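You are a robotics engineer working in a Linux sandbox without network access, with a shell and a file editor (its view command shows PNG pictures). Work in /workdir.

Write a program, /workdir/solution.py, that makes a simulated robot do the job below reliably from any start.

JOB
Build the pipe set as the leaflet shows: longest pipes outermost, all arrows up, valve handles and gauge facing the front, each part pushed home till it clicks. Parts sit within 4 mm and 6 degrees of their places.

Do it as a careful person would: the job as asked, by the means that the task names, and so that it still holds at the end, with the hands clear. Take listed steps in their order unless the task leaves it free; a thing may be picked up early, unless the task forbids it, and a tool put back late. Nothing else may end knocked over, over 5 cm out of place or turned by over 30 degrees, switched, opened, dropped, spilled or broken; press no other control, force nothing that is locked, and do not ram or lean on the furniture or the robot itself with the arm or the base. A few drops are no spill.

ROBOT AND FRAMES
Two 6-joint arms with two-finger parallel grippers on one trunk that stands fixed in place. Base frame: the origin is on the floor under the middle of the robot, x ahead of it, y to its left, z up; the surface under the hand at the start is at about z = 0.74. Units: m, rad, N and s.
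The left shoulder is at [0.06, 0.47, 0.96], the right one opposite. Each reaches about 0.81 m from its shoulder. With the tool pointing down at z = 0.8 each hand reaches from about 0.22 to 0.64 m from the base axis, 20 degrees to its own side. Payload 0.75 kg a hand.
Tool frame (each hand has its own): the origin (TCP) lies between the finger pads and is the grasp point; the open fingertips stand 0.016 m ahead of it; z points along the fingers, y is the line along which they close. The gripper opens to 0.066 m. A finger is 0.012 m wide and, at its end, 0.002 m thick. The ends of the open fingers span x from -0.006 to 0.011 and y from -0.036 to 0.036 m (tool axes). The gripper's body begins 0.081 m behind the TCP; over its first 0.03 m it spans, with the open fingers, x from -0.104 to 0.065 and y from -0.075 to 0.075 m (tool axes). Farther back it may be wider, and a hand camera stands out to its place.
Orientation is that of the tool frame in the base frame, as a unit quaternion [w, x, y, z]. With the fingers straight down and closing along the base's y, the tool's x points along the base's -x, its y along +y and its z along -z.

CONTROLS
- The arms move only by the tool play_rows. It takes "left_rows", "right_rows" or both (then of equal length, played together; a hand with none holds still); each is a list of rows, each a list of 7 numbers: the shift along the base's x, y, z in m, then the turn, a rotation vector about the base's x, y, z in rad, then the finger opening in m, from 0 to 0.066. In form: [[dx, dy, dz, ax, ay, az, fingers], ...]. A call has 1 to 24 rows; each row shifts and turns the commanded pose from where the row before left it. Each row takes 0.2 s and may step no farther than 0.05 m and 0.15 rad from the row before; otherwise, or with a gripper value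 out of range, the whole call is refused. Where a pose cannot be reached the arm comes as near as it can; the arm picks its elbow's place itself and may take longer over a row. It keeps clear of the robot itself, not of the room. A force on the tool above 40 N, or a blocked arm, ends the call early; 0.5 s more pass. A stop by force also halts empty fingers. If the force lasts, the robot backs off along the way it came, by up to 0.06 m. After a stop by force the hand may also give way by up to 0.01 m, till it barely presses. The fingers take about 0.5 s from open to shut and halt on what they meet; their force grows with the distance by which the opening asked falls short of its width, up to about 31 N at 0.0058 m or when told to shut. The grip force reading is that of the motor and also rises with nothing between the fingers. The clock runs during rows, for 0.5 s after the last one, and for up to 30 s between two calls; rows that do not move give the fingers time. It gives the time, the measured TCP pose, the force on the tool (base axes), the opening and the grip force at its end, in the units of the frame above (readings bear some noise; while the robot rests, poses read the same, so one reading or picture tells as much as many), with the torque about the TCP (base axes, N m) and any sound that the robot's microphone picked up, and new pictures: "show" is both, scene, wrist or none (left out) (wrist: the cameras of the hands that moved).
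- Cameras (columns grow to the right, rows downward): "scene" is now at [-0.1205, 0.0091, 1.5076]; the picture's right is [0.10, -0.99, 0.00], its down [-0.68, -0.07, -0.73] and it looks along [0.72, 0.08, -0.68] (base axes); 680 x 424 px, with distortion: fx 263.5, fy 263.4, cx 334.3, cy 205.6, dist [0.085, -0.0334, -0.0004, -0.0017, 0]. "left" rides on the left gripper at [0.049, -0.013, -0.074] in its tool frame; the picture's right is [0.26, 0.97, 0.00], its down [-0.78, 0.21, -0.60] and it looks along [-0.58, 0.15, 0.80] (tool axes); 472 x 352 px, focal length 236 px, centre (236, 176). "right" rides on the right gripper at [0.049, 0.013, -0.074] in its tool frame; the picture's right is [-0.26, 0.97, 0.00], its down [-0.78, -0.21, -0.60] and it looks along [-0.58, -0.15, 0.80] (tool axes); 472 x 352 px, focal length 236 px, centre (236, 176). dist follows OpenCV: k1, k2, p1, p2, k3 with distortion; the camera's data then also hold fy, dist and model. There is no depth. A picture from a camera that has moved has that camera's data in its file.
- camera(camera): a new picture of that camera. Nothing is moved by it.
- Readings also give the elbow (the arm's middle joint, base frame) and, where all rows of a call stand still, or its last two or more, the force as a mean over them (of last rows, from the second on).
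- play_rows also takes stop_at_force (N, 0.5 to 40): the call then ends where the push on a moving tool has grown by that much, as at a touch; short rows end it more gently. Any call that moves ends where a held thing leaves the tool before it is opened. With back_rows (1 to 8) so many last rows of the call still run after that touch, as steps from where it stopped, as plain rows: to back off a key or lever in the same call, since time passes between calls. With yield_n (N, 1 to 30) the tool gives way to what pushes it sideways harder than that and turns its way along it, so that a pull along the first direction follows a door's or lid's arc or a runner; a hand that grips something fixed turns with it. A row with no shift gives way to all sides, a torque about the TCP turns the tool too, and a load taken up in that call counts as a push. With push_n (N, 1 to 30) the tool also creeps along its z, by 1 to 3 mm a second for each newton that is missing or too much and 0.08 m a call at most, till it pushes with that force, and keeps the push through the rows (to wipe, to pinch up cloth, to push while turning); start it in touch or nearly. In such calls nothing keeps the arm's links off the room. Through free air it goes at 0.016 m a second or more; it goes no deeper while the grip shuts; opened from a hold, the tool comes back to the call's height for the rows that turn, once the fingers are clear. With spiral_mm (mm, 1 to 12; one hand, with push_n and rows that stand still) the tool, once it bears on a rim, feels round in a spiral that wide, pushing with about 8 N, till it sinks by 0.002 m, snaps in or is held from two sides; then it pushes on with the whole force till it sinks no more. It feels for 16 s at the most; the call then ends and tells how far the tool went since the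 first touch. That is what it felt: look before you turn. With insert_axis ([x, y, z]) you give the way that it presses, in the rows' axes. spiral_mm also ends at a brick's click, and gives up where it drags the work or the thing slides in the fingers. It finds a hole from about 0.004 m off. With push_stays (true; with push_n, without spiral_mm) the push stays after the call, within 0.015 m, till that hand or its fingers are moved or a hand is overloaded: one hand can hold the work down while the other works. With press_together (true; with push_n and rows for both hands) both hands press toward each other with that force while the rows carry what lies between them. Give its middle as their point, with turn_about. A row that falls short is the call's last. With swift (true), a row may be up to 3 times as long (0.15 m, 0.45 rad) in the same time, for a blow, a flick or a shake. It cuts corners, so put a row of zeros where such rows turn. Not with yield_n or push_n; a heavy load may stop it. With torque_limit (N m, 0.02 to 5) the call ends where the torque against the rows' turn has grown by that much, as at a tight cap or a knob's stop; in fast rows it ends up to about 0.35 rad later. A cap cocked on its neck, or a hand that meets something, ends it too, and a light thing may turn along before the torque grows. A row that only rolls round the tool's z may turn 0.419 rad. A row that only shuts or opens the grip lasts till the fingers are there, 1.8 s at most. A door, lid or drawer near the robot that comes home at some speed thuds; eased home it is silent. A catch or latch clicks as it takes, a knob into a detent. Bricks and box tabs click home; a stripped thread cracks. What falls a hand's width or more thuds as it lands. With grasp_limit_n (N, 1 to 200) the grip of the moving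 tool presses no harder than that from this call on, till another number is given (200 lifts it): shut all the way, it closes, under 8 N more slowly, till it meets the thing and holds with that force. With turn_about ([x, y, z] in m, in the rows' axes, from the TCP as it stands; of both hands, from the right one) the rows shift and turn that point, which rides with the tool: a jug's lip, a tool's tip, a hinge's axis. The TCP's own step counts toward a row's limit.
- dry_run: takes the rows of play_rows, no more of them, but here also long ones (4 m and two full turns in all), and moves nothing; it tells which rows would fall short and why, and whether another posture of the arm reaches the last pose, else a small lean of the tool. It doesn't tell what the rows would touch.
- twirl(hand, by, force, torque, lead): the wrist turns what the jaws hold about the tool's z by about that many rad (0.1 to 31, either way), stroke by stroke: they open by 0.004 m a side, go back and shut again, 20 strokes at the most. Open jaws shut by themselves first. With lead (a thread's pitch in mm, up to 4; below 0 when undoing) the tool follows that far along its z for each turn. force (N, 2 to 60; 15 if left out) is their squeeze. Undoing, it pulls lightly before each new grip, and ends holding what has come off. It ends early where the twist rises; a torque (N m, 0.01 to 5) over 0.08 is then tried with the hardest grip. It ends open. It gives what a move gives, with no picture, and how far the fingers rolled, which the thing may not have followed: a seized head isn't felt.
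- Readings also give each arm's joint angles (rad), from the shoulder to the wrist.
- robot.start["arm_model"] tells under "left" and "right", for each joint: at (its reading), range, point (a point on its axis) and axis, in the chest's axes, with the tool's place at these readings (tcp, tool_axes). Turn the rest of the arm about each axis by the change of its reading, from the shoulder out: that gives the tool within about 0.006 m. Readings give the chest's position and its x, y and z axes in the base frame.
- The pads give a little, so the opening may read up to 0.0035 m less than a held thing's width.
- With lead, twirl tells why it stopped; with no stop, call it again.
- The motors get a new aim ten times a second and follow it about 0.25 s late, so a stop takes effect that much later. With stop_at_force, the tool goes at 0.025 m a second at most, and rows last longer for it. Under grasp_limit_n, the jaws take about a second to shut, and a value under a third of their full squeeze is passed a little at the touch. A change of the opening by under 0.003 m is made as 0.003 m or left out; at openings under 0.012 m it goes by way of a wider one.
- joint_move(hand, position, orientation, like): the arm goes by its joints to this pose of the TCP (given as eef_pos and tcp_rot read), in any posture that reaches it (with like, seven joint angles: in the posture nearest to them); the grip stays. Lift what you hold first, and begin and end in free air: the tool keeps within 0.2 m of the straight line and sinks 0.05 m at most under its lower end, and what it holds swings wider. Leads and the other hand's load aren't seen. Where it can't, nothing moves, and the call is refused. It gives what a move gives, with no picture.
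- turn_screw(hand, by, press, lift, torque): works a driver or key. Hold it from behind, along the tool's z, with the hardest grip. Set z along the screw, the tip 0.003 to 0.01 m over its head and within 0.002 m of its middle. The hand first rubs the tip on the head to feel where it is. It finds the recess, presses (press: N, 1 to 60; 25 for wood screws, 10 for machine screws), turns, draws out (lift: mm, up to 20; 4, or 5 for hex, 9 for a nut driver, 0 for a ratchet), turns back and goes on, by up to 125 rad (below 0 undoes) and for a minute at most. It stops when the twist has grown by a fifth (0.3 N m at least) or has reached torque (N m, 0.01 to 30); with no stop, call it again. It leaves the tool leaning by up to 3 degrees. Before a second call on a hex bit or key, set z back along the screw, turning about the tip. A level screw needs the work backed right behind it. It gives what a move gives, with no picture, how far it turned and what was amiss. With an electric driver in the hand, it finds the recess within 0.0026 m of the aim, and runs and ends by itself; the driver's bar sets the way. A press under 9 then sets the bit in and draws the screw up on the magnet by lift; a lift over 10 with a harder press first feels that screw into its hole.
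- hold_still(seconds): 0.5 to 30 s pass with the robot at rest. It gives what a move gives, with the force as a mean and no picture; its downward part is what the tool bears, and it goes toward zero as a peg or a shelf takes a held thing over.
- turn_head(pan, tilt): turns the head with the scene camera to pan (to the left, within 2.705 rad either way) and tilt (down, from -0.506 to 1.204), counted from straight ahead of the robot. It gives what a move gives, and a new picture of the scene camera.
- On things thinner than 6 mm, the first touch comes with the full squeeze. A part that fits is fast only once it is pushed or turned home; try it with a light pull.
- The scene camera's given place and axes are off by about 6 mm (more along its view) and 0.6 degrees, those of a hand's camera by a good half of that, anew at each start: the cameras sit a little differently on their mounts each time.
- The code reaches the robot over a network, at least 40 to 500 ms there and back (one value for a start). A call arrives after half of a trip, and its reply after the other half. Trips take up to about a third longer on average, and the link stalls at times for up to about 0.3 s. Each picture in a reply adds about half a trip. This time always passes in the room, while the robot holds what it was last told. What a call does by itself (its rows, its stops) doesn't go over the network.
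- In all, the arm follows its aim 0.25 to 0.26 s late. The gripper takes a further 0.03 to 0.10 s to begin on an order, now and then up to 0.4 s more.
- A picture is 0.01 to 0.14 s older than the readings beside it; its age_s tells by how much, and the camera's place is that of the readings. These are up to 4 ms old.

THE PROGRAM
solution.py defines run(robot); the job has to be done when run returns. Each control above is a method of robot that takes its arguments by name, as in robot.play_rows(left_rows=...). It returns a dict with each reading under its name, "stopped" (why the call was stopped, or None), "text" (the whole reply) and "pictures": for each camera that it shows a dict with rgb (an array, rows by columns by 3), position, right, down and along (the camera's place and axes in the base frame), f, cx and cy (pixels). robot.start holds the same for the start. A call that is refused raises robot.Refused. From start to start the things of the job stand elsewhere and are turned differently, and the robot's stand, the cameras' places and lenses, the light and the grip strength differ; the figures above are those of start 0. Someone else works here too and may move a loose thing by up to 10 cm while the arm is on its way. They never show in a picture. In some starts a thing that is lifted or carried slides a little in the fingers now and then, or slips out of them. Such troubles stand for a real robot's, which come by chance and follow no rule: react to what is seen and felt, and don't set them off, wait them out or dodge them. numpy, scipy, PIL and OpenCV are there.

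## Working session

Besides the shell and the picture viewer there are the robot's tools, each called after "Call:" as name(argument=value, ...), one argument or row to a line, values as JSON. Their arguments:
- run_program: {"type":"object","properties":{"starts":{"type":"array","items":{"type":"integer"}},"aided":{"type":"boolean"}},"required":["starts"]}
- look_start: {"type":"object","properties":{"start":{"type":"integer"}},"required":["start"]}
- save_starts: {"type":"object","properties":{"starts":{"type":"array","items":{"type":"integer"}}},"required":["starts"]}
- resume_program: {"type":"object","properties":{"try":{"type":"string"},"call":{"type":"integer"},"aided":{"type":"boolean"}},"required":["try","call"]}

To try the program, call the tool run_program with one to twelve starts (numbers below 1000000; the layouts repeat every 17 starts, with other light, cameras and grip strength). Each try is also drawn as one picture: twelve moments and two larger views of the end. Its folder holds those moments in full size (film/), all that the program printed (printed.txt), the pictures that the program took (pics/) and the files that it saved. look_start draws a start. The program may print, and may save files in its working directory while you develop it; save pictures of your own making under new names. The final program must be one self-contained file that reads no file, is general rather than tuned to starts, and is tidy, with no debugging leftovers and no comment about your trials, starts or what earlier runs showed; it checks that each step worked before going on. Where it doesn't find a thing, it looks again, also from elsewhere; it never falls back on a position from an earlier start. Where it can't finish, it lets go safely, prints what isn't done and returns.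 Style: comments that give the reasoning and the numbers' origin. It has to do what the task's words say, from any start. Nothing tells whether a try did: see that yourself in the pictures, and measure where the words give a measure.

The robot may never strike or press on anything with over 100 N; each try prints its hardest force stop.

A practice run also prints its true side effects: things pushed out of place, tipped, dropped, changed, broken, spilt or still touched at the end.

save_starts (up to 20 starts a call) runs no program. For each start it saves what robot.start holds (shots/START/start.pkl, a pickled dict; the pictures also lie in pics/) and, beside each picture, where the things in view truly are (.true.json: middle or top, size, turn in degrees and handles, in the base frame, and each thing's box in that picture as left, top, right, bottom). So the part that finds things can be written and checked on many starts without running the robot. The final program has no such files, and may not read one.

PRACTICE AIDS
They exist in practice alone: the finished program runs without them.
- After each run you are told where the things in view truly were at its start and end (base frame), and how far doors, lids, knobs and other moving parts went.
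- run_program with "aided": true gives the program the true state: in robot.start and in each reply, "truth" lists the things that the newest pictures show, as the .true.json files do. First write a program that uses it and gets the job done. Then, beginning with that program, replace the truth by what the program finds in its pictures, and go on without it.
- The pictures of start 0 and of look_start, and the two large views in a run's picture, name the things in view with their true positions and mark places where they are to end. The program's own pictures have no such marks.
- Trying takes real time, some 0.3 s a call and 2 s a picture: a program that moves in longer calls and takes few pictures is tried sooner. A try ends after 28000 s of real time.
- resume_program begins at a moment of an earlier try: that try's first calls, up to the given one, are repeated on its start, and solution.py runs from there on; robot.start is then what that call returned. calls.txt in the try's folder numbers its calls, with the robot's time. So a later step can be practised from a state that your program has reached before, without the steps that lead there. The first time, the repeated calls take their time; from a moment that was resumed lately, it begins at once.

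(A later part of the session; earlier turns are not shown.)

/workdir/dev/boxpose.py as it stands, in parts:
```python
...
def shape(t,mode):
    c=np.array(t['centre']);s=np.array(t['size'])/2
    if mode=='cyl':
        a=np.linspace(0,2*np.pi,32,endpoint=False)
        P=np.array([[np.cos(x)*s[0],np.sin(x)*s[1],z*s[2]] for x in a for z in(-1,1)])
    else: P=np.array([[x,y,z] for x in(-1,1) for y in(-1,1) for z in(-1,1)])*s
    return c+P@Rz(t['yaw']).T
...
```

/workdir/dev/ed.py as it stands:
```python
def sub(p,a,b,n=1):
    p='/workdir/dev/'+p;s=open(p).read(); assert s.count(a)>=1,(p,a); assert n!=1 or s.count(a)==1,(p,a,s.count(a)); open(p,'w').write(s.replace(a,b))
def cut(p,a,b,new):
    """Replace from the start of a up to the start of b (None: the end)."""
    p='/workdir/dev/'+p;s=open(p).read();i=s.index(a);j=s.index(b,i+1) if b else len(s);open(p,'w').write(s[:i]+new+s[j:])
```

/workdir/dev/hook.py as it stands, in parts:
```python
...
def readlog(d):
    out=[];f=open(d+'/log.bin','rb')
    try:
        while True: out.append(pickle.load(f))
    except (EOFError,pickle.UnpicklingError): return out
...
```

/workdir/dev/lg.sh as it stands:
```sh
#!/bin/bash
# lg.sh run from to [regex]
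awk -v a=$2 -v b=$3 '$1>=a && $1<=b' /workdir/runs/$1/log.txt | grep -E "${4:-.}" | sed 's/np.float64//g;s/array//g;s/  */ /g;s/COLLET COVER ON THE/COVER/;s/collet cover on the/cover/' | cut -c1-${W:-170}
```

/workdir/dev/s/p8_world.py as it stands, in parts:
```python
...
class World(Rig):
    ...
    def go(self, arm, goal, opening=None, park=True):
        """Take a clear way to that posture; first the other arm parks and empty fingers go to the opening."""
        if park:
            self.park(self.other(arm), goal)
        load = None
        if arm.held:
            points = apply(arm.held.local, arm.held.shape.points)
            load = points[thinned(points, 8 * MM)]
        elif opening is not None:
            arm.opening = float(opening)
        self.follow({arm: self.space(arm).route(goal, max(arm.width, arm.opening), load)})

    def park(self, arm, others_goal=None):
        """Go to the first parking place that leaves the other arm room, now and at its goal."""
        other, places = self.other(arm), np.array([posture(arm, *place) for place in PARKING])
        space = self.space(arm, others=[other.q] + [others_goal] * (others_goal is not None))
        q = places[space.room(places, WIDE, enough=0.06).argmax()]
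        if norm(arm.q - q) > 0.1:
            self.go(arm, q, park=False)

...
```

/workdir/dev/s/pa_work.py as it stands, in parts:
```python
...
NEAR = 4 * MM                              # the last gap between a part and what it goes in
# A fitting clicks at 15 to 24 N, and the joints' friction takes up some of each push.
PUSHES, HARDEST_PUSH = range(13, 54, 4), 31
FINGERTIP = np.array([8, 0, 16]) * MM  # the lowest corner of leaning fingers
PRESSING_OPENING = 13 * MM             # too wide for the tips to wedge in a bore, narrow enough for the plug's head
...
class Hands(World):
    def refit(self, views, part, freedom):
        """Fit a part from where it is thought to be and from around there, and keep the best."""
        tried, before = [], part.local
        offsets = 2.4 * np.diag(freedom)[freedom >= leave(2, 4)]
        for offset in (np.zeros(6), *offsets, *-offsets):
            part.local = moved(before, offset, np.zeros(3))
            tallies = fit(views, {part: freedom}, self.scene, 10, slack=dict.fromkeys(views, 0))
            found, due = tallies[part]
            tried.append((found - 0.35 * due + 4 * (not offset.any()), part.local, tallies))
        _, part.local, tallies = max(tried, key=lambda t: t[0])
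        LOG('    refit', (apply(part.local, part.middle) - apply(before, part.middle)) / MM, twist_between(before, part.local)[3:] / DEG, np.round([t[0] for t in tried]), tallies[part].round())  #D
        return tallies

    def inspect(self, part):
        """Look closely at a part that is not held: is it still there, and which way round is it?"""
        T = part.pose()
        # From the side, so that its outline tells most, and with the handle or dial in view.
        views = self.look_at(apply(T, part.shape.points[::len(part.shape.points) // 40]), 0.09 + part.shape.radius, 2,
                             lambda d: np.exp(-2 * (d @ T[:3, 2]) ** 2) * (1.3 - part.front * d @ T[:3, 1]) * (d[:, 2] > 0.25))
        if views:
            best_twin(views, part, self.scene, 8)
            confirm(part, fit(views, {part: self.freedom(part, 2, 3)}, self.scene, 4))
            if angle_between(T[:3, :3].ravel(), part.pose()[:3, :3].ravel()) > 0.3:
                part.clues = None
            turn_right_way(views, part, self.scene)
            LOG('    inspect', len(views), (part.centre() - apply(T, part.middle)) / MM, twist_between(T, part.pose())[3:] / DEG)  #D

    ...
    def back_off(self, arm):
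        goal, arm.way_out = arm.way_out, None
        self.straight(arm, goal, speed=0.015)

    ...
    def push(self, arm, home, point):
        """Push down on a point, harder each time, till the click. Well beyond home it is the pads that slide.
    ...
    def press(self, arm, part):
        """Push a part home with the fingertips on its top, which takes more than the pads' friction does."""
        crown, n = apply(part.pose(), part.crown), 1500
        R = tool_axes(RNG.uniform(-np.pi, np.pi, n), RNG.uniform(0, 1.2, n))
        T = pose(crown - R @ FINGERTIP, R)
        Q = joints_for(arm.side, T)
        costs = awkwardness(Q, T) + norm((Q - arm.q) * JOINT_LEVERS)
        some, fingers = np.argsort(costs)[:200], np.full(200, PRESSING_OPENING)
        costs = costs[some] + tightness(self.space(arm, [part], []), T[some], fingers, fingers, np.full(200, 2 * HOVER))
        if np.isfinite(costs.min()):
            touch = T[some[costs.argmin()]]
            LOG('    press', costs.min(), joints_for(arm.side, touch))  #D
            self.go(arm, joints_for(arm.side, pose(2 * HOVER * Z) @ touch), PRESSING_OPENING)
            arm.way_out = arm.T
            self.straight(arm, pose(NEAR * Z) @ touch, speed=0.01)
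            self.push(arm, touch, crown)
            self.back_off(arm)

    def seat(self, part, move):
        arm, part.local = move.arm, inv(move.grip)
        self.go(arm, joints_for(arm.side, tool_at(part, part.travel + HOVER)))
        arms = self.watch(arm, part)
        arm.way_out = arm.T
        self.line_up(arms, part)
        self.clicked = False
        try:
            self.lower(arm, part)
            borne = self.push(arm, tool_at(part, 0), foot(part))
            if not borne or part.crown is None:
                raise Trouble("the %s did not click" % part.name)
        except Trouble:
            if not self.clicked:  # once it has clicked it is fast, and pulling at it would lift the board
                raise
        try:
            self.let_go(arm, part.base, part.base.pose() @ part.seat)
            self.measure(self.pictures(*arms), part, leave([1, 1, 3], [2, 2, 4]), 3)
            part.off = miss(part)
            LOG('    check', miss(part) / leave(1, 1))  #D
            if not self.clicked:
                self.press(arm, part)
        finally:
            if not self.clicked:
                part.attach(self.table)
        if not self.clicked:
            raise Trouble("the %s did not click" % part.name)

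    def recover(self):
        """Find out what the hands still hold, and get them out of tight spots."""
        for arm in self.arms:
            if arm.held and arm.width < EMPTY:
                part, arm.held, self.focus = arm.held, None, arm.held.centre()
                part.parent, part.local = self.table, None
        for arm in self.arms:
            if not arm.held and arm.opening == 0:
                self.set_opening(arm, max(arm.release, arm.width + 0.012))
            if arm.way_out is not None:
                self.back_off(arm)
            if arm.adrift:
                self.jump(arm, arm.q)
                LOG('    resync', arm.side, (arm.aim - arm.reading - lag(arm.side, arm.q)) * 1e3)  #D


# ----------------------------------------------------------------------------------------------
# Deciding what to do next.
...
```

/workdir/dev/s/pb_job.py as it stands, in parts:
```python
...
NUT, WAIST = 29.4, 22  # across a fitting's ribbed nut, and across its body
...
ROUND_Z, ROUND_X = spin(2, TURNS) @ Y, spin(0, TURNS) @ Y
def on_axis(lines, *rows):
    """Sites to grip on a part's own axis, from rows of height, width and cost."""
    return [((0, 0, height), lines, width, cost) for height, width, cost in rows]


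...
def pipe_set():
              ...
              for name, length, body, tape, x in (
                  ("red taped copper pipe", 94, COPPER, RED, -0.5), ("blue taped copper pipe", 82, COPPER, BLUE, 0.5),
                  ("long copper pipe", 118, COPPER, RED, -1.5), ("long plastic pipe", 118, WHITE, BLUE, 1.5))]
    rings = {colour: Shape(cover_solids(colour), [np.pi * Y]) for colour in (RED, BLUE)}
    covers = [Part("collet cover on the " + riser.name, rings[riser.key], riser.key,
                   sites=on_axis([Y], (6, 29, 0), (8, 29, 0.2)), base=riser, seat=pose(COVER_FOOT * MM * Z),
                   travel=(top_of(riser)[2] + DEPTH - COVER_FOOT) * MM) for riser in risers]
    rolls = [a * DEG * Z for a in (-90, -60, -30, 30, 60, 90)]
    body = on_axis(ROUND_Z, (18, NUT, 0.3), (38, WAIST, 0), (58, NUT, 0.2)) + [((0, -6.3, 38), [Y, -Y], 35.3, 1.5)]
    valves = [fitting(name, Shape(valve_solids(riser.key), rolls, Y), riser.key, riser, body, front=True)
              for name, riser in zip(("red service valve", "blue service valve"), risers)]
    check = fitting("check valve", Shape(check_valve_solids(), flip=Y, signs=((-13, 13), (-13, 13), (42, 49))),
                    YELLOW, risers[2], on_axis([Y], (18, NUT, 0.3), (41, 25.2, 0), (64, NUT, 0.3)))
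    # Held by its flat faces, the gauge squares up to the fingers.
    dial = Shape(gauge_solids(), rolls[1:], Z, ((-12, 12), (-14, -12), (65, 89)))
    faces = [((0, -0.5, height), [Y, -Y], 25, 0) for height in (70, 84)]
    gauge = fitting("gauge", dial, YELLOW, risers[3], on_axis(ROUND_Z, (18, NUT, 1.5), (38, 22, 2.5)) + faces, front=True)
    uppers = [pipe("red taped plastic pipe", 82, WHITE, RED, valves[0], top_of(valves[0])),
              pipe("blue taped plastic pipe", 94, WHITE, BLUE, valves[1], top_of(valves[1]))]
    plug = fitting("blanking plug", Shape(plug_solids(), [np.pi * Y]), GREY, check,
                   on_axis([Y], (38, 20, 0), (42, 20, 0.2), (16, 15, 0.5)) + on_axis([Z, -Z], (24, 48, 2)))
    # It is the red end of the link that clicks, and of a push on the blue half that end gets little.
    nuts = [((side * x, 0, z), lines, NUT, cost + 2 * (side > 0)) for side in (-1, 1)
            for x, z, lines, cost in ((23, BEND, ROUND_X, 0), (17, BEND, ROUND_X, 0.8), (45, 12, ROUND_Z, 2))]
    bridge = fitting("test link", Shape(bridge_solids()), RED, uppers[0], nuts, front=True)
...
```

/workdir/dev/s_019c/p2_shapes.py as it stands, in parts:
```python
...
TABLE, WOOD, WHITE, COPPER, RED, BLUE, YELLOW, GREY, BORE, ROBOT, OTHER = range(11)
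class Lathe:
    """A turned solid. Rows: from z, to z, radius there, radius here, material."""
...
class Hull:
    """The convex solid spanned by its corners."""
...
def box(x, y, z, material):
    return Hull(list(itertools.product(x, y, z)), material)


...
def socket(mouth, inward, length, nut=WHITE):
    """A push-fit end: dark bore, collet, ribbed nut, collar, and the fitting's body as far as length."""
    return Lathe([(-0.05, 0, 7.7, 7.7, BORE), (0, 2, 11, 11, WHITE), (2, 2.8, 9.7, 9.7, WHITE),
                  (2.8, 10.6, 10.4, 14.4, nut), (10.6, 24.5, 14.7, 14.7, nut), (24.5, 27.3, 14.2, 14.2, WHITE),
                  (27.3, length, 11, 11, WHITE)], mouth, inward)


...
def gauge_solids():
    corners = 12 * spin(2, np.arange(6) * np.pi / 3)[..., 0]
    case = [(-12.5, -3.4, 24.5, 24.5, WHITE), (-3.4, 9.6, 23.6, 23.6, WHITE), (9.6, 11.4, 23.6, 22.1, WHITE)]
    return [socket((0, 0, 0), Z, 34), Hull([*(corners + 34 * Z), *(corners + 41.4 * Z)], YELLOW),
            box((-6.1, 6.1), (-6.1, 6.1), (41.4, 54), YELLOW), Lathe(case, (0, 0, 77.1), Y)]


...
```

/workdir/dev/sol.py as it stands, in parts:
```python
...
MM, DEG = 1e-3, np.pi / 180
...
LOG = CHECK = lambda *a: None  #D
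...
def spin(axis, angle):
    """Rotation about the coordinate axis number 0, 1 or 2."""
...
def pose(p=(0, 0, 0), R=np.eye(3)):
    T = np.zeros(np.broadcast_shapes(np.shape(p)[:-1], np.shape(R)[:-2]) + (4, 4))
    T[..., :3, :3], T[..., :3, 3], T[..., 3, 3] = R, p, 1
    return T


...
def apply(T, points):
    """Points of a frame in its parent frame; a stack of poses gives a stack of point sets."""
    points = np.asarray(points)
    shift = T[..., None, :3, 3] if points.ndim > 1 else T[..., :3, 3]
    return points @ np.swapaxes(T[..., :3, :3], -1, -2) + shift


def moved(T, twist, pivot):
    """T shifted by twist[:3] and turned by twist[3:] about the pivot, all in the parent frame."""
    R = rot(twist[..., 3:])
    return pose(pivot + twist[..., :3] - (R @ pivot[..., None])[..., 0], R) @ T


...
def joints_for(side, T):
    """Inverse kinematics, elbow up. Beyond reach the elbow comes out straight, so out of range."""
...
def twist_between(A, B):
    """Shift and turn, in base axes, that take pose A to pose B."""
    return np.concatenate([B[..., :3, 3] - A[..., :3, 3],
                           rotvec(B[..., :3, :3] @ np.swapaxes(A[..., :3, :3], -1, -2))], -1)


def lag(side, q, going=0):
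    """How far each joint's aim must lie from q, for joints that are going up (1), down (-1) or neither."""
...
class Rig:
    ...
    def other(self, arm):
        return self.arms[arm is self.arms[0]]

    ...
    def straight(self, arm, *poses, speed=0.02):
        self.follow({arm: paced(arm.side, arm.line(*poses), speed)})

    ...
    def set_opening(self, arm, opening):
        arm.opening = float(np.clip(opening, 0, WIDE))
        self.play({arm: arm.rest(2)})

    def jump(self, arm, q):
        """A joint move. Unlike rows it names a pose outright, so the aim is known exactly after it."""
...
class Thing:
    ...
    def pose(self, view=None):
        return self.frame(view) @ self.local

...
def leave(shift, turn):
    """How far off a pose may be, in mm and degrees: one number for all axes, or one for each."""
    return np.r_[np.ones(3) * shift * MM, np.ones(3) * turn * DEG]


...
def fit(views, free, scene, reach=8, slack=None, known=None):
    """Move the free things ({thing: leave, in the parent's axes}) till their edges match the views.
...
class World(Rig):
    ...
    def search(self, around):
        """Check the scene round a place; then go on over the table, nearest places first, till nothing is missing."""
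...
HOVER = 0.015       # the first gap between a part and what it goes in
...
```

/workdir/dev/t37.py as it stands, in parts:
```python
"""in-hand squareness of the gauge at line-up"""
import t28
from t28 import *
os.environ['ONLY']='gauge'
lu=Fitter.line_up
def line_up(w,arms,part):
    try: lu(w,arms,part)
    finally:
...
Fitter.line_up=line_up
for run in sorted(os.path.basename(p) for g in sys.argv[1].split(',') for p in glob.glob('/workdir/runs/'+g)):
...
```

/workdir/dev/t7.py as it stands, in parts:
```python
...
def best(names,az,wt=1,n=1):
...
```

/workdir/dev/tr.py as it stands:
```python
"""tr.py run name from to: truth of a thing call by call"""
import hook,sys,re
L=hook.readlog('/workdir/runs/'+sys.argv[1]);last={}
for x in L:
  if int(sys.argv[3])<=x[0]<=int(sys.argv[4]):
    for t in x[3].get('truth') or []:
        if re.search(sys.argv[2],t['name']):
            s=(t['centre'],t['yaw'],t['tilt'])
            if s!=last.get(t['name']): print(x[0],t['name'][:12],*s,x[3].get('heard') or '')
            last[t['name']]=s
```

```bash
cd /workdir/dev; cp -r s s_020; cat ed.py; python3 - <<'E'
from ed import sub
sub('s/p2_shapes.py','''    case = [(-12.5, -3.4, 24.5, 24.5, WHITE), (-3.4, 9.6, 23.6, 23.6, WHITE), (9.6, 11.4, 23.6, 22.1, WHITE)]
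    return [socket((0, 0, 0), Z, 34), Hull([*(corners + 34 * Z), *(corners + 41.4 * Z)], YELLOW),
            box((-6.1, 6.1), (-6.1, 6.1), (41.4, 54), YELLOW), Lathe(case, (0, 0, 77.1), Y)]''',
'''    case = [(-13, -11.5, 23.6, 24.6, WHITE), (-11.5, -4, 24.6, 24.6, WHITE), (-4, 9.7, 23.5, 23.5, WHITE),
            (9.7, 11, 23.5, 22, WHITE)]
    return [socket((0, 0, 0), Z, 34.2), Hull([*(corners + 34.2 * Z), *(corners + 41.2 * Z)], YELLOW),
            box((-6.1, 6.1), (-6.1, 6.1), (41.2, 54), YELLOW), Lathe(case, (0, 0, 77), Y)]''')
sub('s/pb_job.py','((0, -0.5, height), [Y, -Y], 25, 0)','((0, -1, height), [Y, -Y], 25, 0)')
E
python3 build.py; python3 t37.py '020_*,019_*' | paste - - | cut -c1-220
```

```text
def sub(p,a,b,n=1):
    p='/workdir/dev/'+p;s=open(p).read(); assert s.count(a)>=1,(p,a); assert n!=1 or s.count(a)==1,(p,a,s.count(a)); open(p,'w').write(s.replace(a,b))
def cut(p,a,b,new):
    """Replace from the start of a up to the start of b (None: the end)."""
    p='/workdir/dev/'+p;s=open(p).read();i=s.index(a);j=s.index(b,i+1) if b else len(s);open(p,'w').write(s[:i]+new+s[j:])
2458 lines
   in hand right about tool z 1.3 about tool x -0.7 tool z.Z -0.97 dial y -1.0 off [ 5.5 -0.9  7.9]	19 [-1.7, -1.7]
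   in hand right about tool z 0.5 about tool x -0.1 tool z.Z -0.96 dial y -1.0 off [ 0.2 -2.  -3.1]	20 [-2.8, -2.3]
   in hand right about tool z 36.9 about tool x 36.2 tool z.Z -0.67 dial y 0.4 off [-37.4   0.  -39.3]	   in hand right about tool z 35.7 about tool x 37.0 tool z.Z -0.58 dial y 0.4 off [-43.3   1.4 -44.9]
   in hand right about tool z 0.3 about tool x 55.7 tool z.Z -0.02 dial y 0.2 off [-56.1   0.1   9.8]	24 [0.0, -0.3, -0.3]
24 [-1.2, -0.6, -0.6, -0.4, -0.5]	24 [-0.1, -0.3]
   in hand right about tool z -0.1 about tool x -0.1 tool z.Z -0.96 dial y -1.0 off [ 4.2 -1.   8.1]	25 [-1.6, -1.8]
   in hand left about tool z -25.5 about tool x 48.5 tool z.Z -0.45 dial y -0.3 off [39.9 -0.  -9.9]	26 [-1.0, -1.1]
   in hand right about tool z 1.9 about tool x 1.7 tool z.Z -0.97 dial y -1.0 off [ 2.2 -0.7 -7.6]	27 [-2.1, -2.3]
   in hand left about tool z 0.6 about tool x 50.5 tool z.Z 0.03 dial y 0.5 off [-55.8  -0.6  10.4]	28 [-1.7, -2.0, -1.4, -1.7, -1.3]
   in hand right about tool z 0.4 about tool x 0.5 tool z.Z -0.96 dial y -1.0 off [-0.2 -1.4 -0.2]	29 [-1.1, -1.4, -0.5, -0.5, -0.5]
   in hand right about tool z 1.2 about tool x 0.6 tool z.Z -0.97 dial y -1.0 off [ 5.7 -1.2  8.6]	30 [-2.3, -2.6, -2.7, -2.8]
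   in hand right about tool z 0.9 about tool x 2.1 tool z.Z -0.96 dial y -1.0 off [ 5.6 -0.4  9.7]	31 [0.1, -0.5, 0.2, 0.1, -0.7]
   in hand left about tool z -8.5 about tool x -13.4 tool z.Z -0.51 dial y -1.0 off [-48.4   0.4 -26.3]	33 [0.0, -1.0]
   in hand right about tool z 0.2 about tool x -0.4 tool z.Z -0.97 dial y -1.0 off [ 0.9 -1.7 -4.1]	34 [-1.0, -1.5]
   in hand right about tool z 1.2 about tool x 1.8 tool z.Z -0.97 dial y -1.0 off [ 4.3 -0.6 10.9]	35 [-0.7, -0.6]
   in hand right about tool z 2.4 about tool x 0.1 tool z.Z -0.96 dial y -1.0 off [ 8.6 -0.8 22. ]	37 [-1.2, -1.0]
   in hand left about tool z -1.4 about tool x -1.6 tool z.Z -0.51 dial y -1.0 off [-47.8   1.4 -24.1]	38 [1.2, 0.5, 1.1, 0.8]
   in hand right about tool z 1.2 about tool x 0.5 tool z.Z -0.86 dial y -1.0 off [ 7.6 -1.   9.2]	39 [-2.5, -2.9, -2.4, -2.4, -2.0]
   in hand right about tool z 1.1 about tool x -0.4 tool z.Z -0.97 dial y -1.0 off [ 5.3 -0.4 11.3]	40 [-2.0, -2.4, -2.6, -1.4, -1.4]
```

```bash
cd /workdir/dev; ./lg.sh 020_start35 356 378 'seat|down|push|miss|check|heard'; python3 tr.py 020_start35 'red service|riser board' 360 378;  ./lg.sh 020_start38 340 366 'seat|down|push|miss|check|heard'; python3 tr.py 020_start38 'red service|riser board' 348 366
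```

```text
 360 1042s miss [ 1.8 0.1 40.1 -0.1 0.2 0.1]
 362 1046s miss [ 1. -0.3 31.9 -0. -0.1 -0.2]
 363 1049s down 18 [ 0.4 1.3 19.2 0.1 -0.1 -0.1] [0.5 0.4 3.2]
 364 1051s down 5 [0.1 1.4 7. 0.2 0. 0.2] [ 2. -1.3 3.8]
 365 1053s down 0 [0.2 1.1 1.4 0.1 0.2 0.3] [1.8 0.1 4.2]
 366 1054s push 13 [ 0.6 0.2 -0.1 -0.1 0.3 0.5] [ 3.7 -5.7 11.5]
 367 1056s push 17 [ 0.4 0.4 -0.3 -0. 0.1 0.1] [ 2.9 -2. 15.2]
 368 1058s push 21 [ 0.4 0.6 -0.4 -0.2 0.4 0.3] [ 1.9 -1.4 18.6]
 369 1059s heard snap
 369 1059s push 25 [-0.3 2.1 -7.6 0.4 1.1 0.5] [ 3.2 -2.5 20.1]
 373 1066s check [ 0.5 0.3 -0.9 0. 0.1 -3.4]
360 riser board [0.397, 0.037, 0.777] -91.0 0 
360 red service  [0.398, 0.08, 0.934] -91.0 1 
361 red service  [0.398, 0.081, 0.927] -92.0 1 
362 red service  [0.397, 0.081, 0.926] -92.0 1 
363 red service  [0.398, 0.082, 0.914] -92.0 1 
364 red service  [0.399, 0.082, 0.901] -91.0 1 
365 red service  [0.398, 0.082, 0.896] -91.0 1 
366 red service  [0.398, 0.082, 0.894] -91.0 0 
369 red service  [0.397, 0.084, 0.893] -95.0 2 snap
370 riser board [0.396, 0.039, 0.777] -91.0 0 
370 red service  [0.397, 0.084, 0.893] -95.0 0 
 342 813s miss [-2.6 1. 42.7 0.7 -0.4 -0.2]
 344 816s miss [-3.5 0.3 28.6 -0.1 -0.2 0.1]
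 346 819s miss [-1.1 -1.5 31.4 -0.2 0.2 -0.4]
 348 822s miss [-2.5 -1.5 32.6 -0. 0. 0.2]
 350 825s miss [-2.3 -1.4 29.2 -0.5 0.1 -0.1]
 351 827s down 18 [-2.7 -1.9 28. -0.8 0.5 -0.3] [ 2.4 -3.4 0.6]
 353 834s down 18 [-0.1 -0.7 18.7 0.4 0. 0. ] [-0.4 1.7 1.9]
 354 836s down 5 [-0.7 -1.6 7.5 -0.1 -0. -0.2] [ 4.4 -4.2 2.9]
 355 837s down 0 [-1.4 -3. 6.2 -0.6 0.1 -0.3] [ 7.5 -10.4 7. ]
 359 842s check [ 0.5 -0.1 1.7 -0.4 -1.3 2.6]
 363 850s push 13 [-0.1 -1.9 -0.8 -0.2 0.1 -0.1] [ 2.6 -4.6 16.6]
 364 852s push 17 [-1.1 -0.2 -0.8 -0.3 0.5 -0. ] [ 6.1 -8.7 14.7]
 365 853s heard snap
 365 853s push 21 [-0.3 -0.6 -2. -0.3 0.3 0. ] [-4.2 5.9 22.4]
348 riser board [0.553, 0.002, 0.777] 92.0 0 
348 red service  [0.557, -0.045, 0.925] 93.0 1 
349 red service  [0.556, -0.045, 0.922] 92.0 2 
350 red service  [0.556, -0.045, 0.921] 92.0 2 
351 red service  [0.557, -0.045, 0.92] 92.0 2 
352 red service  [0.556, -0.042, 0.916] 92.0 2 
353 red service  [0.556, -0.043, 0.911] 92.0 2 
354 red service  [0.556, -0.043, 0.9] 92.0 2 
355 red service  [0.556, -0.044, 0.899] 92.0 3 
356 riser board [0.554, 0.002, 0.777] 92.0 0 
356 red service  [0.556, -0.044, 0.902] 92.0 3 
357 red service  [0.555, -0.043, 0.894] 95.0 0 
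363 red service  [0.555, -0.043, 0.894] 96.0 0 
364 riser board [0.553, 0.002, 0.777] 92.0 0 
364 red service  [0.554, -0.043, 0.894] 95.0 2 
365 red service  [0.554, -0.043, 0.893] 95.0 1 snap
366 red service  [0.555, -0.043, 0.893] 95.0 0 
```

```bash
cd /workdir/dev; cat > t39.py <<'E'
import glob,re,sys
for d in sorted(sum((glob.glob('/workdir/runs/'+g) for g in sys.argv[1].split(',')),[])):
    cur=None;out=[]
    for l in open(d+'/log.txt'):
        m=re.search(r'\ds ([A-Z ]+?) +(seat|pick|set_down|take_over) (\w)\w+ \S+ pitch (\S+) at \[(.*?)\]',l)
        if m:
            cur=None
            if m[2]=='seat' and re.search(sys.argv[2],m[1]): cur=[f"{m[1][:1]}{m[3]} h{float(m[5].split()[2]):.0f} p{m[4]}"];out.append(cur)
        elif cur is not None:
            p=re.search(r'push (\d+) \[(.*?)\] \[(.*?)\]',l)
            if p: cur.append(f"{float(p[3].split()[2]):.0f}/{float(p[2].split()[2]):.0f}")
            if 'heard' in l: cur.append('*')
            if ' press ' in l: cur.append('PRESS')
            if 'TROUBLE' in l: cur.append('T')
    sq=[float(l.split()[-1]) for l in open(d+'/log.txt') if ' width ' in l]
    print(d[-2:],f'{min(sq):.0f}-{max(sq):.0f}' if sq else '',' | '.join(c[0]+' '+' '.join(c[1:][-4:]) for c in out))
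E
python3 t39.py '018_*,019_*,020_*' 'SERVICE|GAUGE'
```

```text
t0 30-32 Rr h58 p47 13/0 * 18/-4 | Br h57 p30 11/0 14/1 * 24/-1 | Gr h70 p15 10/1 * 14/-0
t1 32-33 
13 33-33 
14 32-33 Rr h58 p31 20/-1 21/-1 * 25/-2
t3 28-30 
t4 23-34 
t5 32-34 Rr h65 p-45 20/0 19/-0 * 25/-1 | Br h58 p30 16/1 20/0 * 25/-1Traceback (most recent call last):
  File "/workdir/dev/t39.py", line 4, in <module>
    for l in open(d+'/log.txt'):
             ~~~~^^^^^^^^^^^^^^
FileNotFoundError: [Errno 2] No such file or directory: '/workdir/runs/018_start8/log.txt'
```

```bash
cd /workdir/dev; python3 t39.py '019_*,020_*' 'SERVICE|GAUGE'; python3 t39.py '019_*,020_*' 'CHECK|PLUG|LINK'
```

```text
19 31-32 Rr h57 p45 16/0 21/0 * 28/-1 | Br h59 p15 18/-0 20/-0 * 25/-1 | Gr h84 p15 * 15/-1
20 28-30 Rl h18 p87 14/0 16/0 * 30/-5 | Bl h18 p89 20/0 14/0 * 29/-2 | Gr h71 p16 * 19/0
23 32-34 
24 30-32 Rl h59 p31 17/-0 18/-0 * 25/-2 | Br h56 p45 * 13/-5 | Gr h17 p46 15/-2 14/-2 17/-8 T | Gr h17 p47 T | Gr h18 p89 23/-0 18/-1 * 19/-23
25 28-30 Rr h58 p30 22/1 * 26/-0 T | Br h59 p31 15/1 14/1 * 24/-0 | Gr h84 p16 * 18/1
26 25-33 Rl h58 p30 * 23/-1 T T | Br h57 p31 T | Br h57 p33 T | Br h65 p31 T | Bl h18 p90 14/0 18/0 * 24/-21 | Gl h44 p-60 17/-1 15/-0 * 26/-2
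27 32-33 Rr h23 p43 T | Rl h57 p30 12/-0 19/-0 * 19/-2 | Br h57 p30 14/0 20/-0 * 23/-1 | Gr h68 p15 * 17/1
28 32-34 Rr h56 p45 17/-0 15/-0 * 20/-12 | Bl h59 p-60 17/0 14/0 * 23/-6 | Gl h18 p90 22/-1 17/-1 * 25/-29
29 32-34 Rl h19 p105 19/-3 23/-4 24/-12 T | Rl h19 p105 T | Rl h18 p89 21/1 24/-7 25/-11 T | Rl h18 p91 18/1 12/1 * 28/-0 | Br h58 p29 18/-0 19/-0 * 24/-1 | Gr h74 p18 16/0 * 23/-1
32 32-32 
30 32-34 Rr h57 p15 16/1 18/1 * 24/-0 | Br h56 p16 18/1 * 25/0 | Gr h82 p14 16/-0 * 18/-1
31 33-34 Rr h64 p30 16/0 19/0 * 26/-1 | Bl h62 p-60 11/1 17/1 * 27/0 | Gr h84 p16 17/1 * 18/-0
33 33-34 Rr h59 p31 12/1 20/0 * 22/-1 | Bl h58 p30 19/1 21/0 * 25/-1 | Gl h18 p58 16/-1 14/-1 * T
34 33-34 Rl h17 p104 19/-0 21/0 * 28/-1 | Br h57 p30 PRESS * 17/-3 | Gr h69 p15 T T T T
35 32-34 Rl h57 p32 15/-0 19/-0 * 20/-8 | Bl h60 p32 16/-0 20/-0 * 20/-1 | Gr h84 p15 16/-0 15/-0 * 18/-0
37 32-34 Rl h18 p89 14/-1 21/-1 * 29/-2 | Bl h18 p89 T | Bl h18 p89 16/-2 18/-3 * 29/-3 | Gr h80 p20 15/0 18/0 * 27/-0
38 32-34 Rl h58 p45 17/-1 15/-1 * 22/-2 | Bl h19 p91 17/1 16/1 * 26/-0 | Gl h19 p59 PRESS * 19/0
39 32-33 Rl h18 p74 18/2 23/2 * 27/0 | Br h58 p45 * T | Bl h59 p-60 18/2 16/1 * 28/0 | Gr h84 p29 * 16/-2
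40 32-34 Rl h18 p90 19/-0 16/-0 * 28/-2 | Br h58 p15 19/-1 18/-1 * 26/-2 | Gr h85 p15 PRESS * 21/-1
49 33-34 
19 31-32 Cr h64 p59 15/0 19/-0 * 22/-9 | Bl h35 p102 19/1 15/1 * 27/-0 | Tl h38 p0 18/-2 26/-3 33/-3 T | Tl h38 p0 25/-3 29/-3 32/-4 T | Tl h37 p-1 18/-0 * 18/-2
20 28-30 Cl h16 p88 T | Cl h18 p93 18/1 14/1 * 27/-0 | Bl h44 p-89 11/2 23/2 * 28/0 | Tl h38 p-1 18/-2 19/-2 22/-3 T | Tl h36 p167 18/-2 23/-2 * 26/-3
23 32-34 
24 30-32 Cl h18 p79 25/-1 26/-5 22/-7 T | Cl h18 p76 17/0 14/0 * 25/-2 | Br h44 p-93 16/2 * 20/2 | Tl h38 p29 14/-0 18/-0 * 23/-1
25 28-30 Cr h20 p66 T | Cr h18 p60 T | Cr h21 p74 T | Cr h20 p80 10/1 14/1 * 28/0 | Bl h44 p-75 17/1 * 23/0 | Tl h38 p15 18/-0 * 18/-1
26 25-33 Cr h71 p32 T | Cr h69 p31 T | Cr h66 p16 T | Cr h66 p16 T | Cr h70 p1 17/-1 20/-1 * 24/-2 | Bl h42 p49 20/2 * 25/0 | Tl h38 p45 19/0 * 19/-1
27 32-33 Cr h18 p89 18/1 23/1 * 28/-0 | Bl h46 p-47 20/2 * 23/1 | Tl h42 p14 22/-1 27/-2 30/-2 T | Tl h42 p13 19/-2 23/-2 * 26/-3
28 32-34 Cr h66 p-75 17/0 23/-0 * 18/-1 | Bl h43 p-74 18/1 * 23/0 | Tl h38 p31 18/-1 22/-1 * 27/-2
29 32-34 Cl h18 p76 T | Cl h18 p76 15/0 19/0 * 26/-8 | Bl h38 p-88 16/2 * 22/0 | Tl h37 p30 20/-1 16/-1 * 22/-2
32 32-32 
30 32-34 Cr h41 p46 12/1 * 22/1 | Bl h43 p-91 17/2 * 20/1 | Tr h8 p120 18/2 13/2 * 29/1
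31 33-34 Cr h40 p46 16/1 * 20/-0 | Bl h42 p-91 22/1 * 27/1 T | Tl h38 p29 10/0 * 18/-0
33 33-34 Cr h46 p-45 15/1 * 22/-1 | Br h51 p32 16/1 20/1 * 26/0 | Tr h38 p84 15/-0 14/-0 * 19/-1
34 33-34 Cl h64 p31 20/-1 18/-1 * 23/-2
35 32-34 Cr h63 p-60 12/0 16/0 * 22/-1 | Bl h45 p-77 16/1 * 22/0 | Tl h38 p14 * 17/-1
37 32-34 Cr h40 p60 18/-0 15/-0 * 20/-1 | Bl h49 p45 PRESS 18/-0 * 18/-1 | Tl h12 p31 16/-3 18/-3 * 25/-4
38 32-34 Cr h65 p-90 18/-2 17/-2 * 22/-3 | Bl h43 p-91 T | Br h42 p48 19/-1 20/-0 * 24/-2 | Tr h38 p7 18/-1 25/-1 30/-1 T | Tr h38 p46 18/-2 18/-2 * 23/-3
39 32-33 Cr h41 p61 16/1 21/1 * 26/-0 | Bl h46 p-79 18/1 * 23/1 | Tl h12 p43 16/-0 20/-0 * 26/-2
40 32-34 Cr h46 p46 12/-3 19/-3 * 23/-4 | Bl h45 p-62 19/0 18/0 * 26/-1 | Tl h38 p30 16/-1 19/-1 * 26/-2
49 33-34 
```

```bash
cd /workdir/dev; python3 t35.py '019_*' | sed 's/  */ /g'; python3 - <<'E'
import hook
L=hook.readlog('/workdir/runs/020_start35')
for n in (368,369): print(L[n][2]);print(L[n][3]['text'][:900])
E
```

```text
19 Rr h57 p45 @ 348 0(-0.2) rel 0(-0.1) end 0 | Br h59 p15 @ 385 2( 0.3) rel 2( 0.5) end 2 | Gr h84 p15 @ 453 4( 0.1) rel 4( 2.3) end 4
20 Rl h18 p87 @ 400 0( 0.4) rel -1(-0.8) end 0 | Bl h18 p89 @ 457 1( 0.3) rel 1( 0.9) end 1 | Gr h71 p16 @ 565 3(-0.3) rel 2( 0.5) end 3
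23 
24 Rl h59 p31 @ 416 -1( 0.3) rel -1(-0.8) end -1 | Br h56 p45 @ 454 0(-0.2) rel -1(-0.3) end -1 | Gr h18 p89 @ 638 -2(-0.4) rel -3( 0.5) end -3
25 Rr h58 p30 @ 362 2( 0.2) rel 1(-0.1) end 2 | Br h59 p31 @ 404 -1(-0.1) rel -1(-1.1) end -1 | Gr h84 p16 @ 557 2(-0.3) rel 2(-1.2) end 2
{'left_rows': [[-0.0022531828866494963, 0.002823817273265694, -0.00789709674594985, 0.012653162428241046, 0.015289203817195056, 0.008038491879060873, 0.0], [0.0, 0.0, 0.0, 0.0, 0.0, 0.0, 0.0], [0.0, 0.0, 0.0, 0.0, 0.0, 0.0, 0.0]]}
time_s: 1057.8
left_eef_pos: [0.404, 0.0776, 0.9165]
left_tcp_rot: [0.268, 0.265, 0.924, -0.069]
left_ft_force: [3.4, -1.4, 19.3]
left_mean force: [1.92, -1.45, 18.64]
left_torque: [-0.05, 0.07, -0.03]
left_gripper_width: 0.0277
left_gripper_force: 32.9
left_joint angles: [0.929, 0.339, 0.0, 1.709, -0.368, 0.604, 0.621]
left_elbow: [0.153, 0.345, 1.2228]
right_eef_pos: [0.3831, -0.0125, 0.9576]
right_tcp_rot: [-0.444, 0.615, -0.589, -0.279]
right_ft_force: [-2.2, -2.4, 2.1]
right_mean force: [-2.02, -3.04, 2.12]
right_torque: [-0.01, 0.07, 0.05]
right_gripper_width: 0.0506
right_gripper_force: 0.1
right_joint angles: [0.778, 0.349, 0.0, 1.841, 1.696, 0.524, -2.257]
right_elbow: [0.1728, -0.3589, 1.2221]
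left joints allow a turn about the tool's z of: [3.665, -2.443]
chest position: [-0.0003, -0.0, 0.96]
chest axes: [[1.0, 0.0, 0.0002], [0.0, 1.0, 0.0001], [-0.0002, -0.0001, 1.0]]
head pa
{'left_rows': [[-0.002281812697640495, 0.0029523622324484494, -0.007784064809868041, 0.015542468400264861, 0.013515823970267415, 0.0024901056809687907, 0.0], [0.0, 0.0, 0.0, 0.0, 0.0, 0.0, 0.0], [0.0, 0.0, 0.0, 0.0, 0.0, 0.0, 0.0]]}
time_s: 1059.4
left_eef_pos: [0.4033, 0.0793, 0.9094]
left_tcp_rot: [0.26, 0.265, 0.926, -0.065]
left_ft_force: [5.5, -6.6, 18.6]
left_mean force: [3.21, -2.45, 20.1]
left_torque: [-0.05, 0.05, 0.09]
left_gripper_width: 0.0252
left_gripper_force: 32.9
left_joint angles: [0.929, 0.351, 0.0, 1.71, -0.363, 0.606, 0.62]
left_elbow: [0.1551, 0.3431, 1.2211]
right_eef_pos: [0.3831, -0.0124, 0.9576]
right_tcp_rot: [-0.444, 0.615, -0.589, -0.279]
right_ft_force: [-2.2, -3.4, 1.8]
right_mean force: [-1.96, -2.82, 2.01]
right_torque: [0.02, 0.0, 0.01]
right_gripper_width: 0.0506
right_gripper_force: 0.1
right_joint angles: [0.778, 0.349, 0.0, 1.841, 1.696, 0.524, -2.257]
right_elbow: [0.1728, -0.3589, 1.2221]
left joints allow a turn about the tool's z of: [3.665, -2.443]
chest position: [-0.0001, -0.0001, 0.96]
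chest axes: [[1.0, 0.0, 0.0001], [0.0, 1.0, 0.0002], [-0.0001, -0.0002, 1.0]]
head panTraceback (most recent call last):
  File "/workdir/dev/t35.py", line 16, in <module>
    elif cur and re.search(r's +miss',l): mc,my=c,float(l.replace(']','').split()[-1])
                                                  ~~~~~^^^^^^^^^^^^^^^^^^^^^^^^^^^^^^^
ValueError: could not convert string to float: 'valve'
```

```bash
cd /workdir/dev; python3 - <<'E'
from ed import sub,cut
cut('s/pa_work.py','    def refit(','    def inspect(','''    def refit(self, views, part, freedom):
        """Fit a part from where it is thought to be and from around there, and keep the best.

        Each start has a handicap, in edge points. That of a roll is high: where a handle or dial is
        hidden, the roll that is known from earlier pictures should stand.
        """
        tried, before = [], part.local
        offsets = 2.4 * np.diag(freedom)[freedom >= leave(2, 4)]
        starts = [(before, 0), *((moved(before, offset, np.zeros(3)), 4) for offset in (*offsets, *-offsets))]
        if part.front and not part.flat and part.shape.twins:
            starts += [(before @ pose(R=spin(2, roll)), 20) for roll in ROLLS]
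        for part.local, handicap in starts:
            tallies = fit(views, {part: freedom}, self.scene, 10, slack=dict.fromkeys(views, 0))
            found, due = tallies[part]
            tried.append((found - 0.35 * due - handicap, part.local, tallies))
        _, part.local, tallies = max(tried, key=lambda t: t[0])
        LOG('    refit', (apply(part.local, part.middle) - apply(before, part.middle)) / MM, twist_between(before, part.local)[3:] / DEG, np.round([t[0] for t in tried]), tallies[part].round())  #D
        return tallies

''')
sub('s/pa_work.py','''        for part.local, handicap in starts:
''','''        for start, handicap in starts:
            part.local = start
''')
sub('s/pa_work.py','''# A fitting clicks at 15 to 24 N, and the joints' friction takes up some of each push.
PUSHES, HARDEST_PUSH = range(13, 54, 4), 31
''','''ROLLS = np.array([-60, -45, -30, -15, 15, 30, 45, 60]) * DEG  # a fit finds a handle from about 10 degrees off
# A fitting clicks at 15 to 24 N, and the joints' friction takes up some of each push. The pads slide
# from about 20 N on, by 2 mm for each newton too many, so the steps are small there.
PUSHES, HARDEST_PUSH = (13, 17, *range(19, 32, 2), *range(34, 54, 4)), 31
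''')
sub('s/pa_work.py','''            self.go(arm, joints_for(arm.side, pose(2 * HOVER * Z) @ touch), PRESSING_OPENING)
            arm.way_out = arm.T
            self.straight(arm, pose(NEAR * Z) @ touch, speed=0.01)
            self.push(arm, touch, crown)
            self.back_off(arm)
''','''            self.go(arm, joints_for(arm.side, pose(2 * HOVER * Z) @ touch))
            self.set_opening(arm, PRESSING_OPENING)
            arm.way_out = arm.T
            self.straight(arm, pose(NEAR * Z) @ touch, speed=0.01)
            self.push(arm, touch, crown)
            self.back_off(arm)
            self.set_opening(arm, arm.release)
''')
sub('s/pa_work.py','''            if not self.clicked:
                self.press(arm, part)
''','''            # A part that has clicked cannot be turned, so one that has turned too far is taken up anew.
            if not self.clicked and part.front * abs(part.off[5]) < 2.5 * DEG:
                self.press(arm, part)
''')
sub('s/pa_work.py','''            if not arm.held and arm.opening == 0:''','''            if not arm.held and arm.opening <= PRESSING_OPENING:''')
sub('s/pa_work.py','''            if arm.adrift:
                self.jump(arm, arm.q)
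                LOG('    resync', arm.side, (arm.aim - arm.reading - lag(arm.side, arm.q)) * 1e3)  #D
''','')
sub('s/p8_world.py','''        if park:
            self.park(self.other(arm), goal)
''','''        if arm.adrift:
            self.jump(arm, arm.q)
            LOG('    resync', arm.side, (arm.aim - arm.reading - lag(arm.side, arm.q)) * 1e3)  #D
        if park:
            self.park(self.other(arm), goal)
''')
sub('s/pb_job.py','''    body = on_axis(ROUND_Z, (18, NUT, 0.3), (38, WAIST, 0), (58, NUT, 0.2))''','''    # Nuts are held high, so that pads that slide in a push stay on them.
    body = on_axis(ROUND_Z, (20, NUT, 0.3), (38, WAIST, 0), (62, NUT, 0.2))''')
sub('s/pb_job.py','(18, NUT, 0.3), (41, 25.2, 0), (64, NUT, 0.3)','(20, NUT, 0.3), (41, 25.2, 0), (68, NUT, 0.3)')
sub('s/pb_job.py','on_axis(ROUND_Z, (18, NUT, 1.5), (38, 22, 2.5))','on_axis(ROUND_Z, (20, NUT, 1.5), (38, 22, 2.5))')
E
python3 build.py; time ONLY='service|gauge' python3 t28.py '020_*'
```

```text
2471 lines
020_start35 434 the blue service valve is held another way than planned
 8 red service valve      n  9 lat med 0.7 max 2.3 >2: 1  z -0.3±0.8 tilt -0.3±0.5 yaw -0.1±0.4 max 0.9
 9 blue service valve     n 10 lat med 0.7 max 14.0 >2: 2  z 0.8±3.1 tilt -0.0±0.5 yaw 0.4±1.6 max 4.5
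11 push-on gauge          n  9 lat med 1.4 max 1.7 >2: 0  z -0.9±0.5 tilt -1.3±0.4 yaw -1.1±0.9 max 2.8
ALL lat rms 1.33 tilt rms 0.96
30 520 529 push-on gauge  cams 2 [-1.3  1.  -1.3] tilt -1.5 yaw -2.8
35 434 439 blue service valve  cams 2 [9.9 9.9 9.9] tilt 0.0 yaw 0.0
37 508 526 blue service valve  cams 2 [ 0.4  2.7 -0.7] tilt -0.5 yaw -0.4
38 337 350 red service valve  cams 2 [1.2 1.9 1.1] tilt -0.1 yaw -0.1
38 392 400 blue service valve  cams 2 [0.9 0.9 0.1] tilt -0.3 yaw 4.5
real	1m12.224s
user	2m20.747s
sys	0m1.557s
```

```bash
cd /workdir/dev; ./lg.sh 020_start38 380 410; PIC=38:400 S=600 C=2 python3 t28.py '020_start38' && echo ok
```

```text
 380 885s refit [-1.1 -0.1 -0.8] [-0.7 -0.3 1.6] [99. 8. 45. 98. 77. 96. 42.] [189. 268.]
 380 885s BLUE SERVICE VALVE take_over left 4.8 pitch 99 at [ 0. 0. 18.] q [-0.6 0.7 1.8 -2. 1.5 2.3]
 382 892s refit [ 0.1 0.1 -0.2] [-0.1 -0.3 -0. ] [73. 9. 60. 70. 3. 66. 21.] [157. 252.]
 385 900s refit [-1.3 -6.2 -0.2] [-1.6 -0.2 0.6] [ 70. -35. 39. -21. 44. 64. 64.] [132. 190.]
 385 900s support blue service valve [132. 190.] 0.69
 387 904s at [-0.4 -0.4 -1. -0.3 -0.1 0.7] [-5.1 4.7 4.3]
 388 905s width 25.5 29.4 33.1
 392 910s refit [ 0.9 0.5 -0.6] [0.4 0.9 1.1] [ 67. -12. 60. 24. -6. 62. 45.] [143. 230.]
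 392 910s BLUE SERVICE VALVE seat left 0.87 pitch 91 at [-1.1 -0.6 18.8] q [-0.9 1. 1.5 2.3 1.1 -2.6]
 396 928s watch 0.9
 398 934s refit [0.3 0.4 0.2] [ 0.2 0.4 -0.9] [ 54. -23. 50. -1. -2. 35. 45.] [130. 229.]
 398 934s measure (([ 0.2, 0.2, -0.4, -3.3, 0.2, 0. ]), 0.52) (([ 0.3, -0.1, -0.4, 0.4, 0.3, -0. ]), 0.66) (([ 1.6, 0.6, 0.4, -0.1, -0.4, 0.1]), 0.51)
 398 934s support board [325. 529.] 0.61
 398 934s refit [-0. 0.2 -0. ] [-2.2 -0. 0.1] [ 77. -31. 72. 11. -14. 73. 72.] [202. 366.]
 398 934s support blue service valve [202. 366.] 0.55
 398 934s way round blue service valve 3033.06 
 398 934s miss [-0.8 3. 39.2 1. -0.4 4.8]
 400 938s measure (([-0.2, 0.1, 0.2, -0.2, -0.2, -0. ]), 0.53) (([ 0.2, 0.2, 0.1, 0.3, -0.3, -0. ]), 0.64) (([ 0.8, -0.4, 0.2, -0. , -0.1, -0.3]), 0.52)
 400 938s support board [331. 540.] 0.61
 400 938s miss [ 0.8 0.4 31.2 -0.2 0.1 0.5]
 401 939s down 18 [ 0.2 0.3 17.9 0. -0.1 0.2] [-5.2 6. 5.1]
 402 941s down 5 [ 0.2 0.2 5.5 0. -0.2 0. ] [-4.4 4.5 4.3]
 403 942s down 0 [-0.4 -0.4 2.1 -0.2 -0.1 -0. ] [-6.4 6.1 5.6]
 407 947s measure (([-0.7, 0.4, 1.9, 0.5, -0.9, 0.1]), 0.6) (([-0.4, 0. , -0.2, -0.1, -0.1, -0. ]), 0.47) (([-1.4, 0.7, -0.1, -0.2, 0.2, -0.3]), 0.5)
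 407 947s support board [588. 971.] 0.61
 407 947s check [-0.2 0.7 1.9 0.5 -0.9 0.1]
 407 947s press 0.6 [-1. 0.7 1.4 1.5 0.8 -1.9]
020_start38 400 [0.9 0.9 0.1] tilt est 0.7 true 1 dyaw 4.5
ok
```

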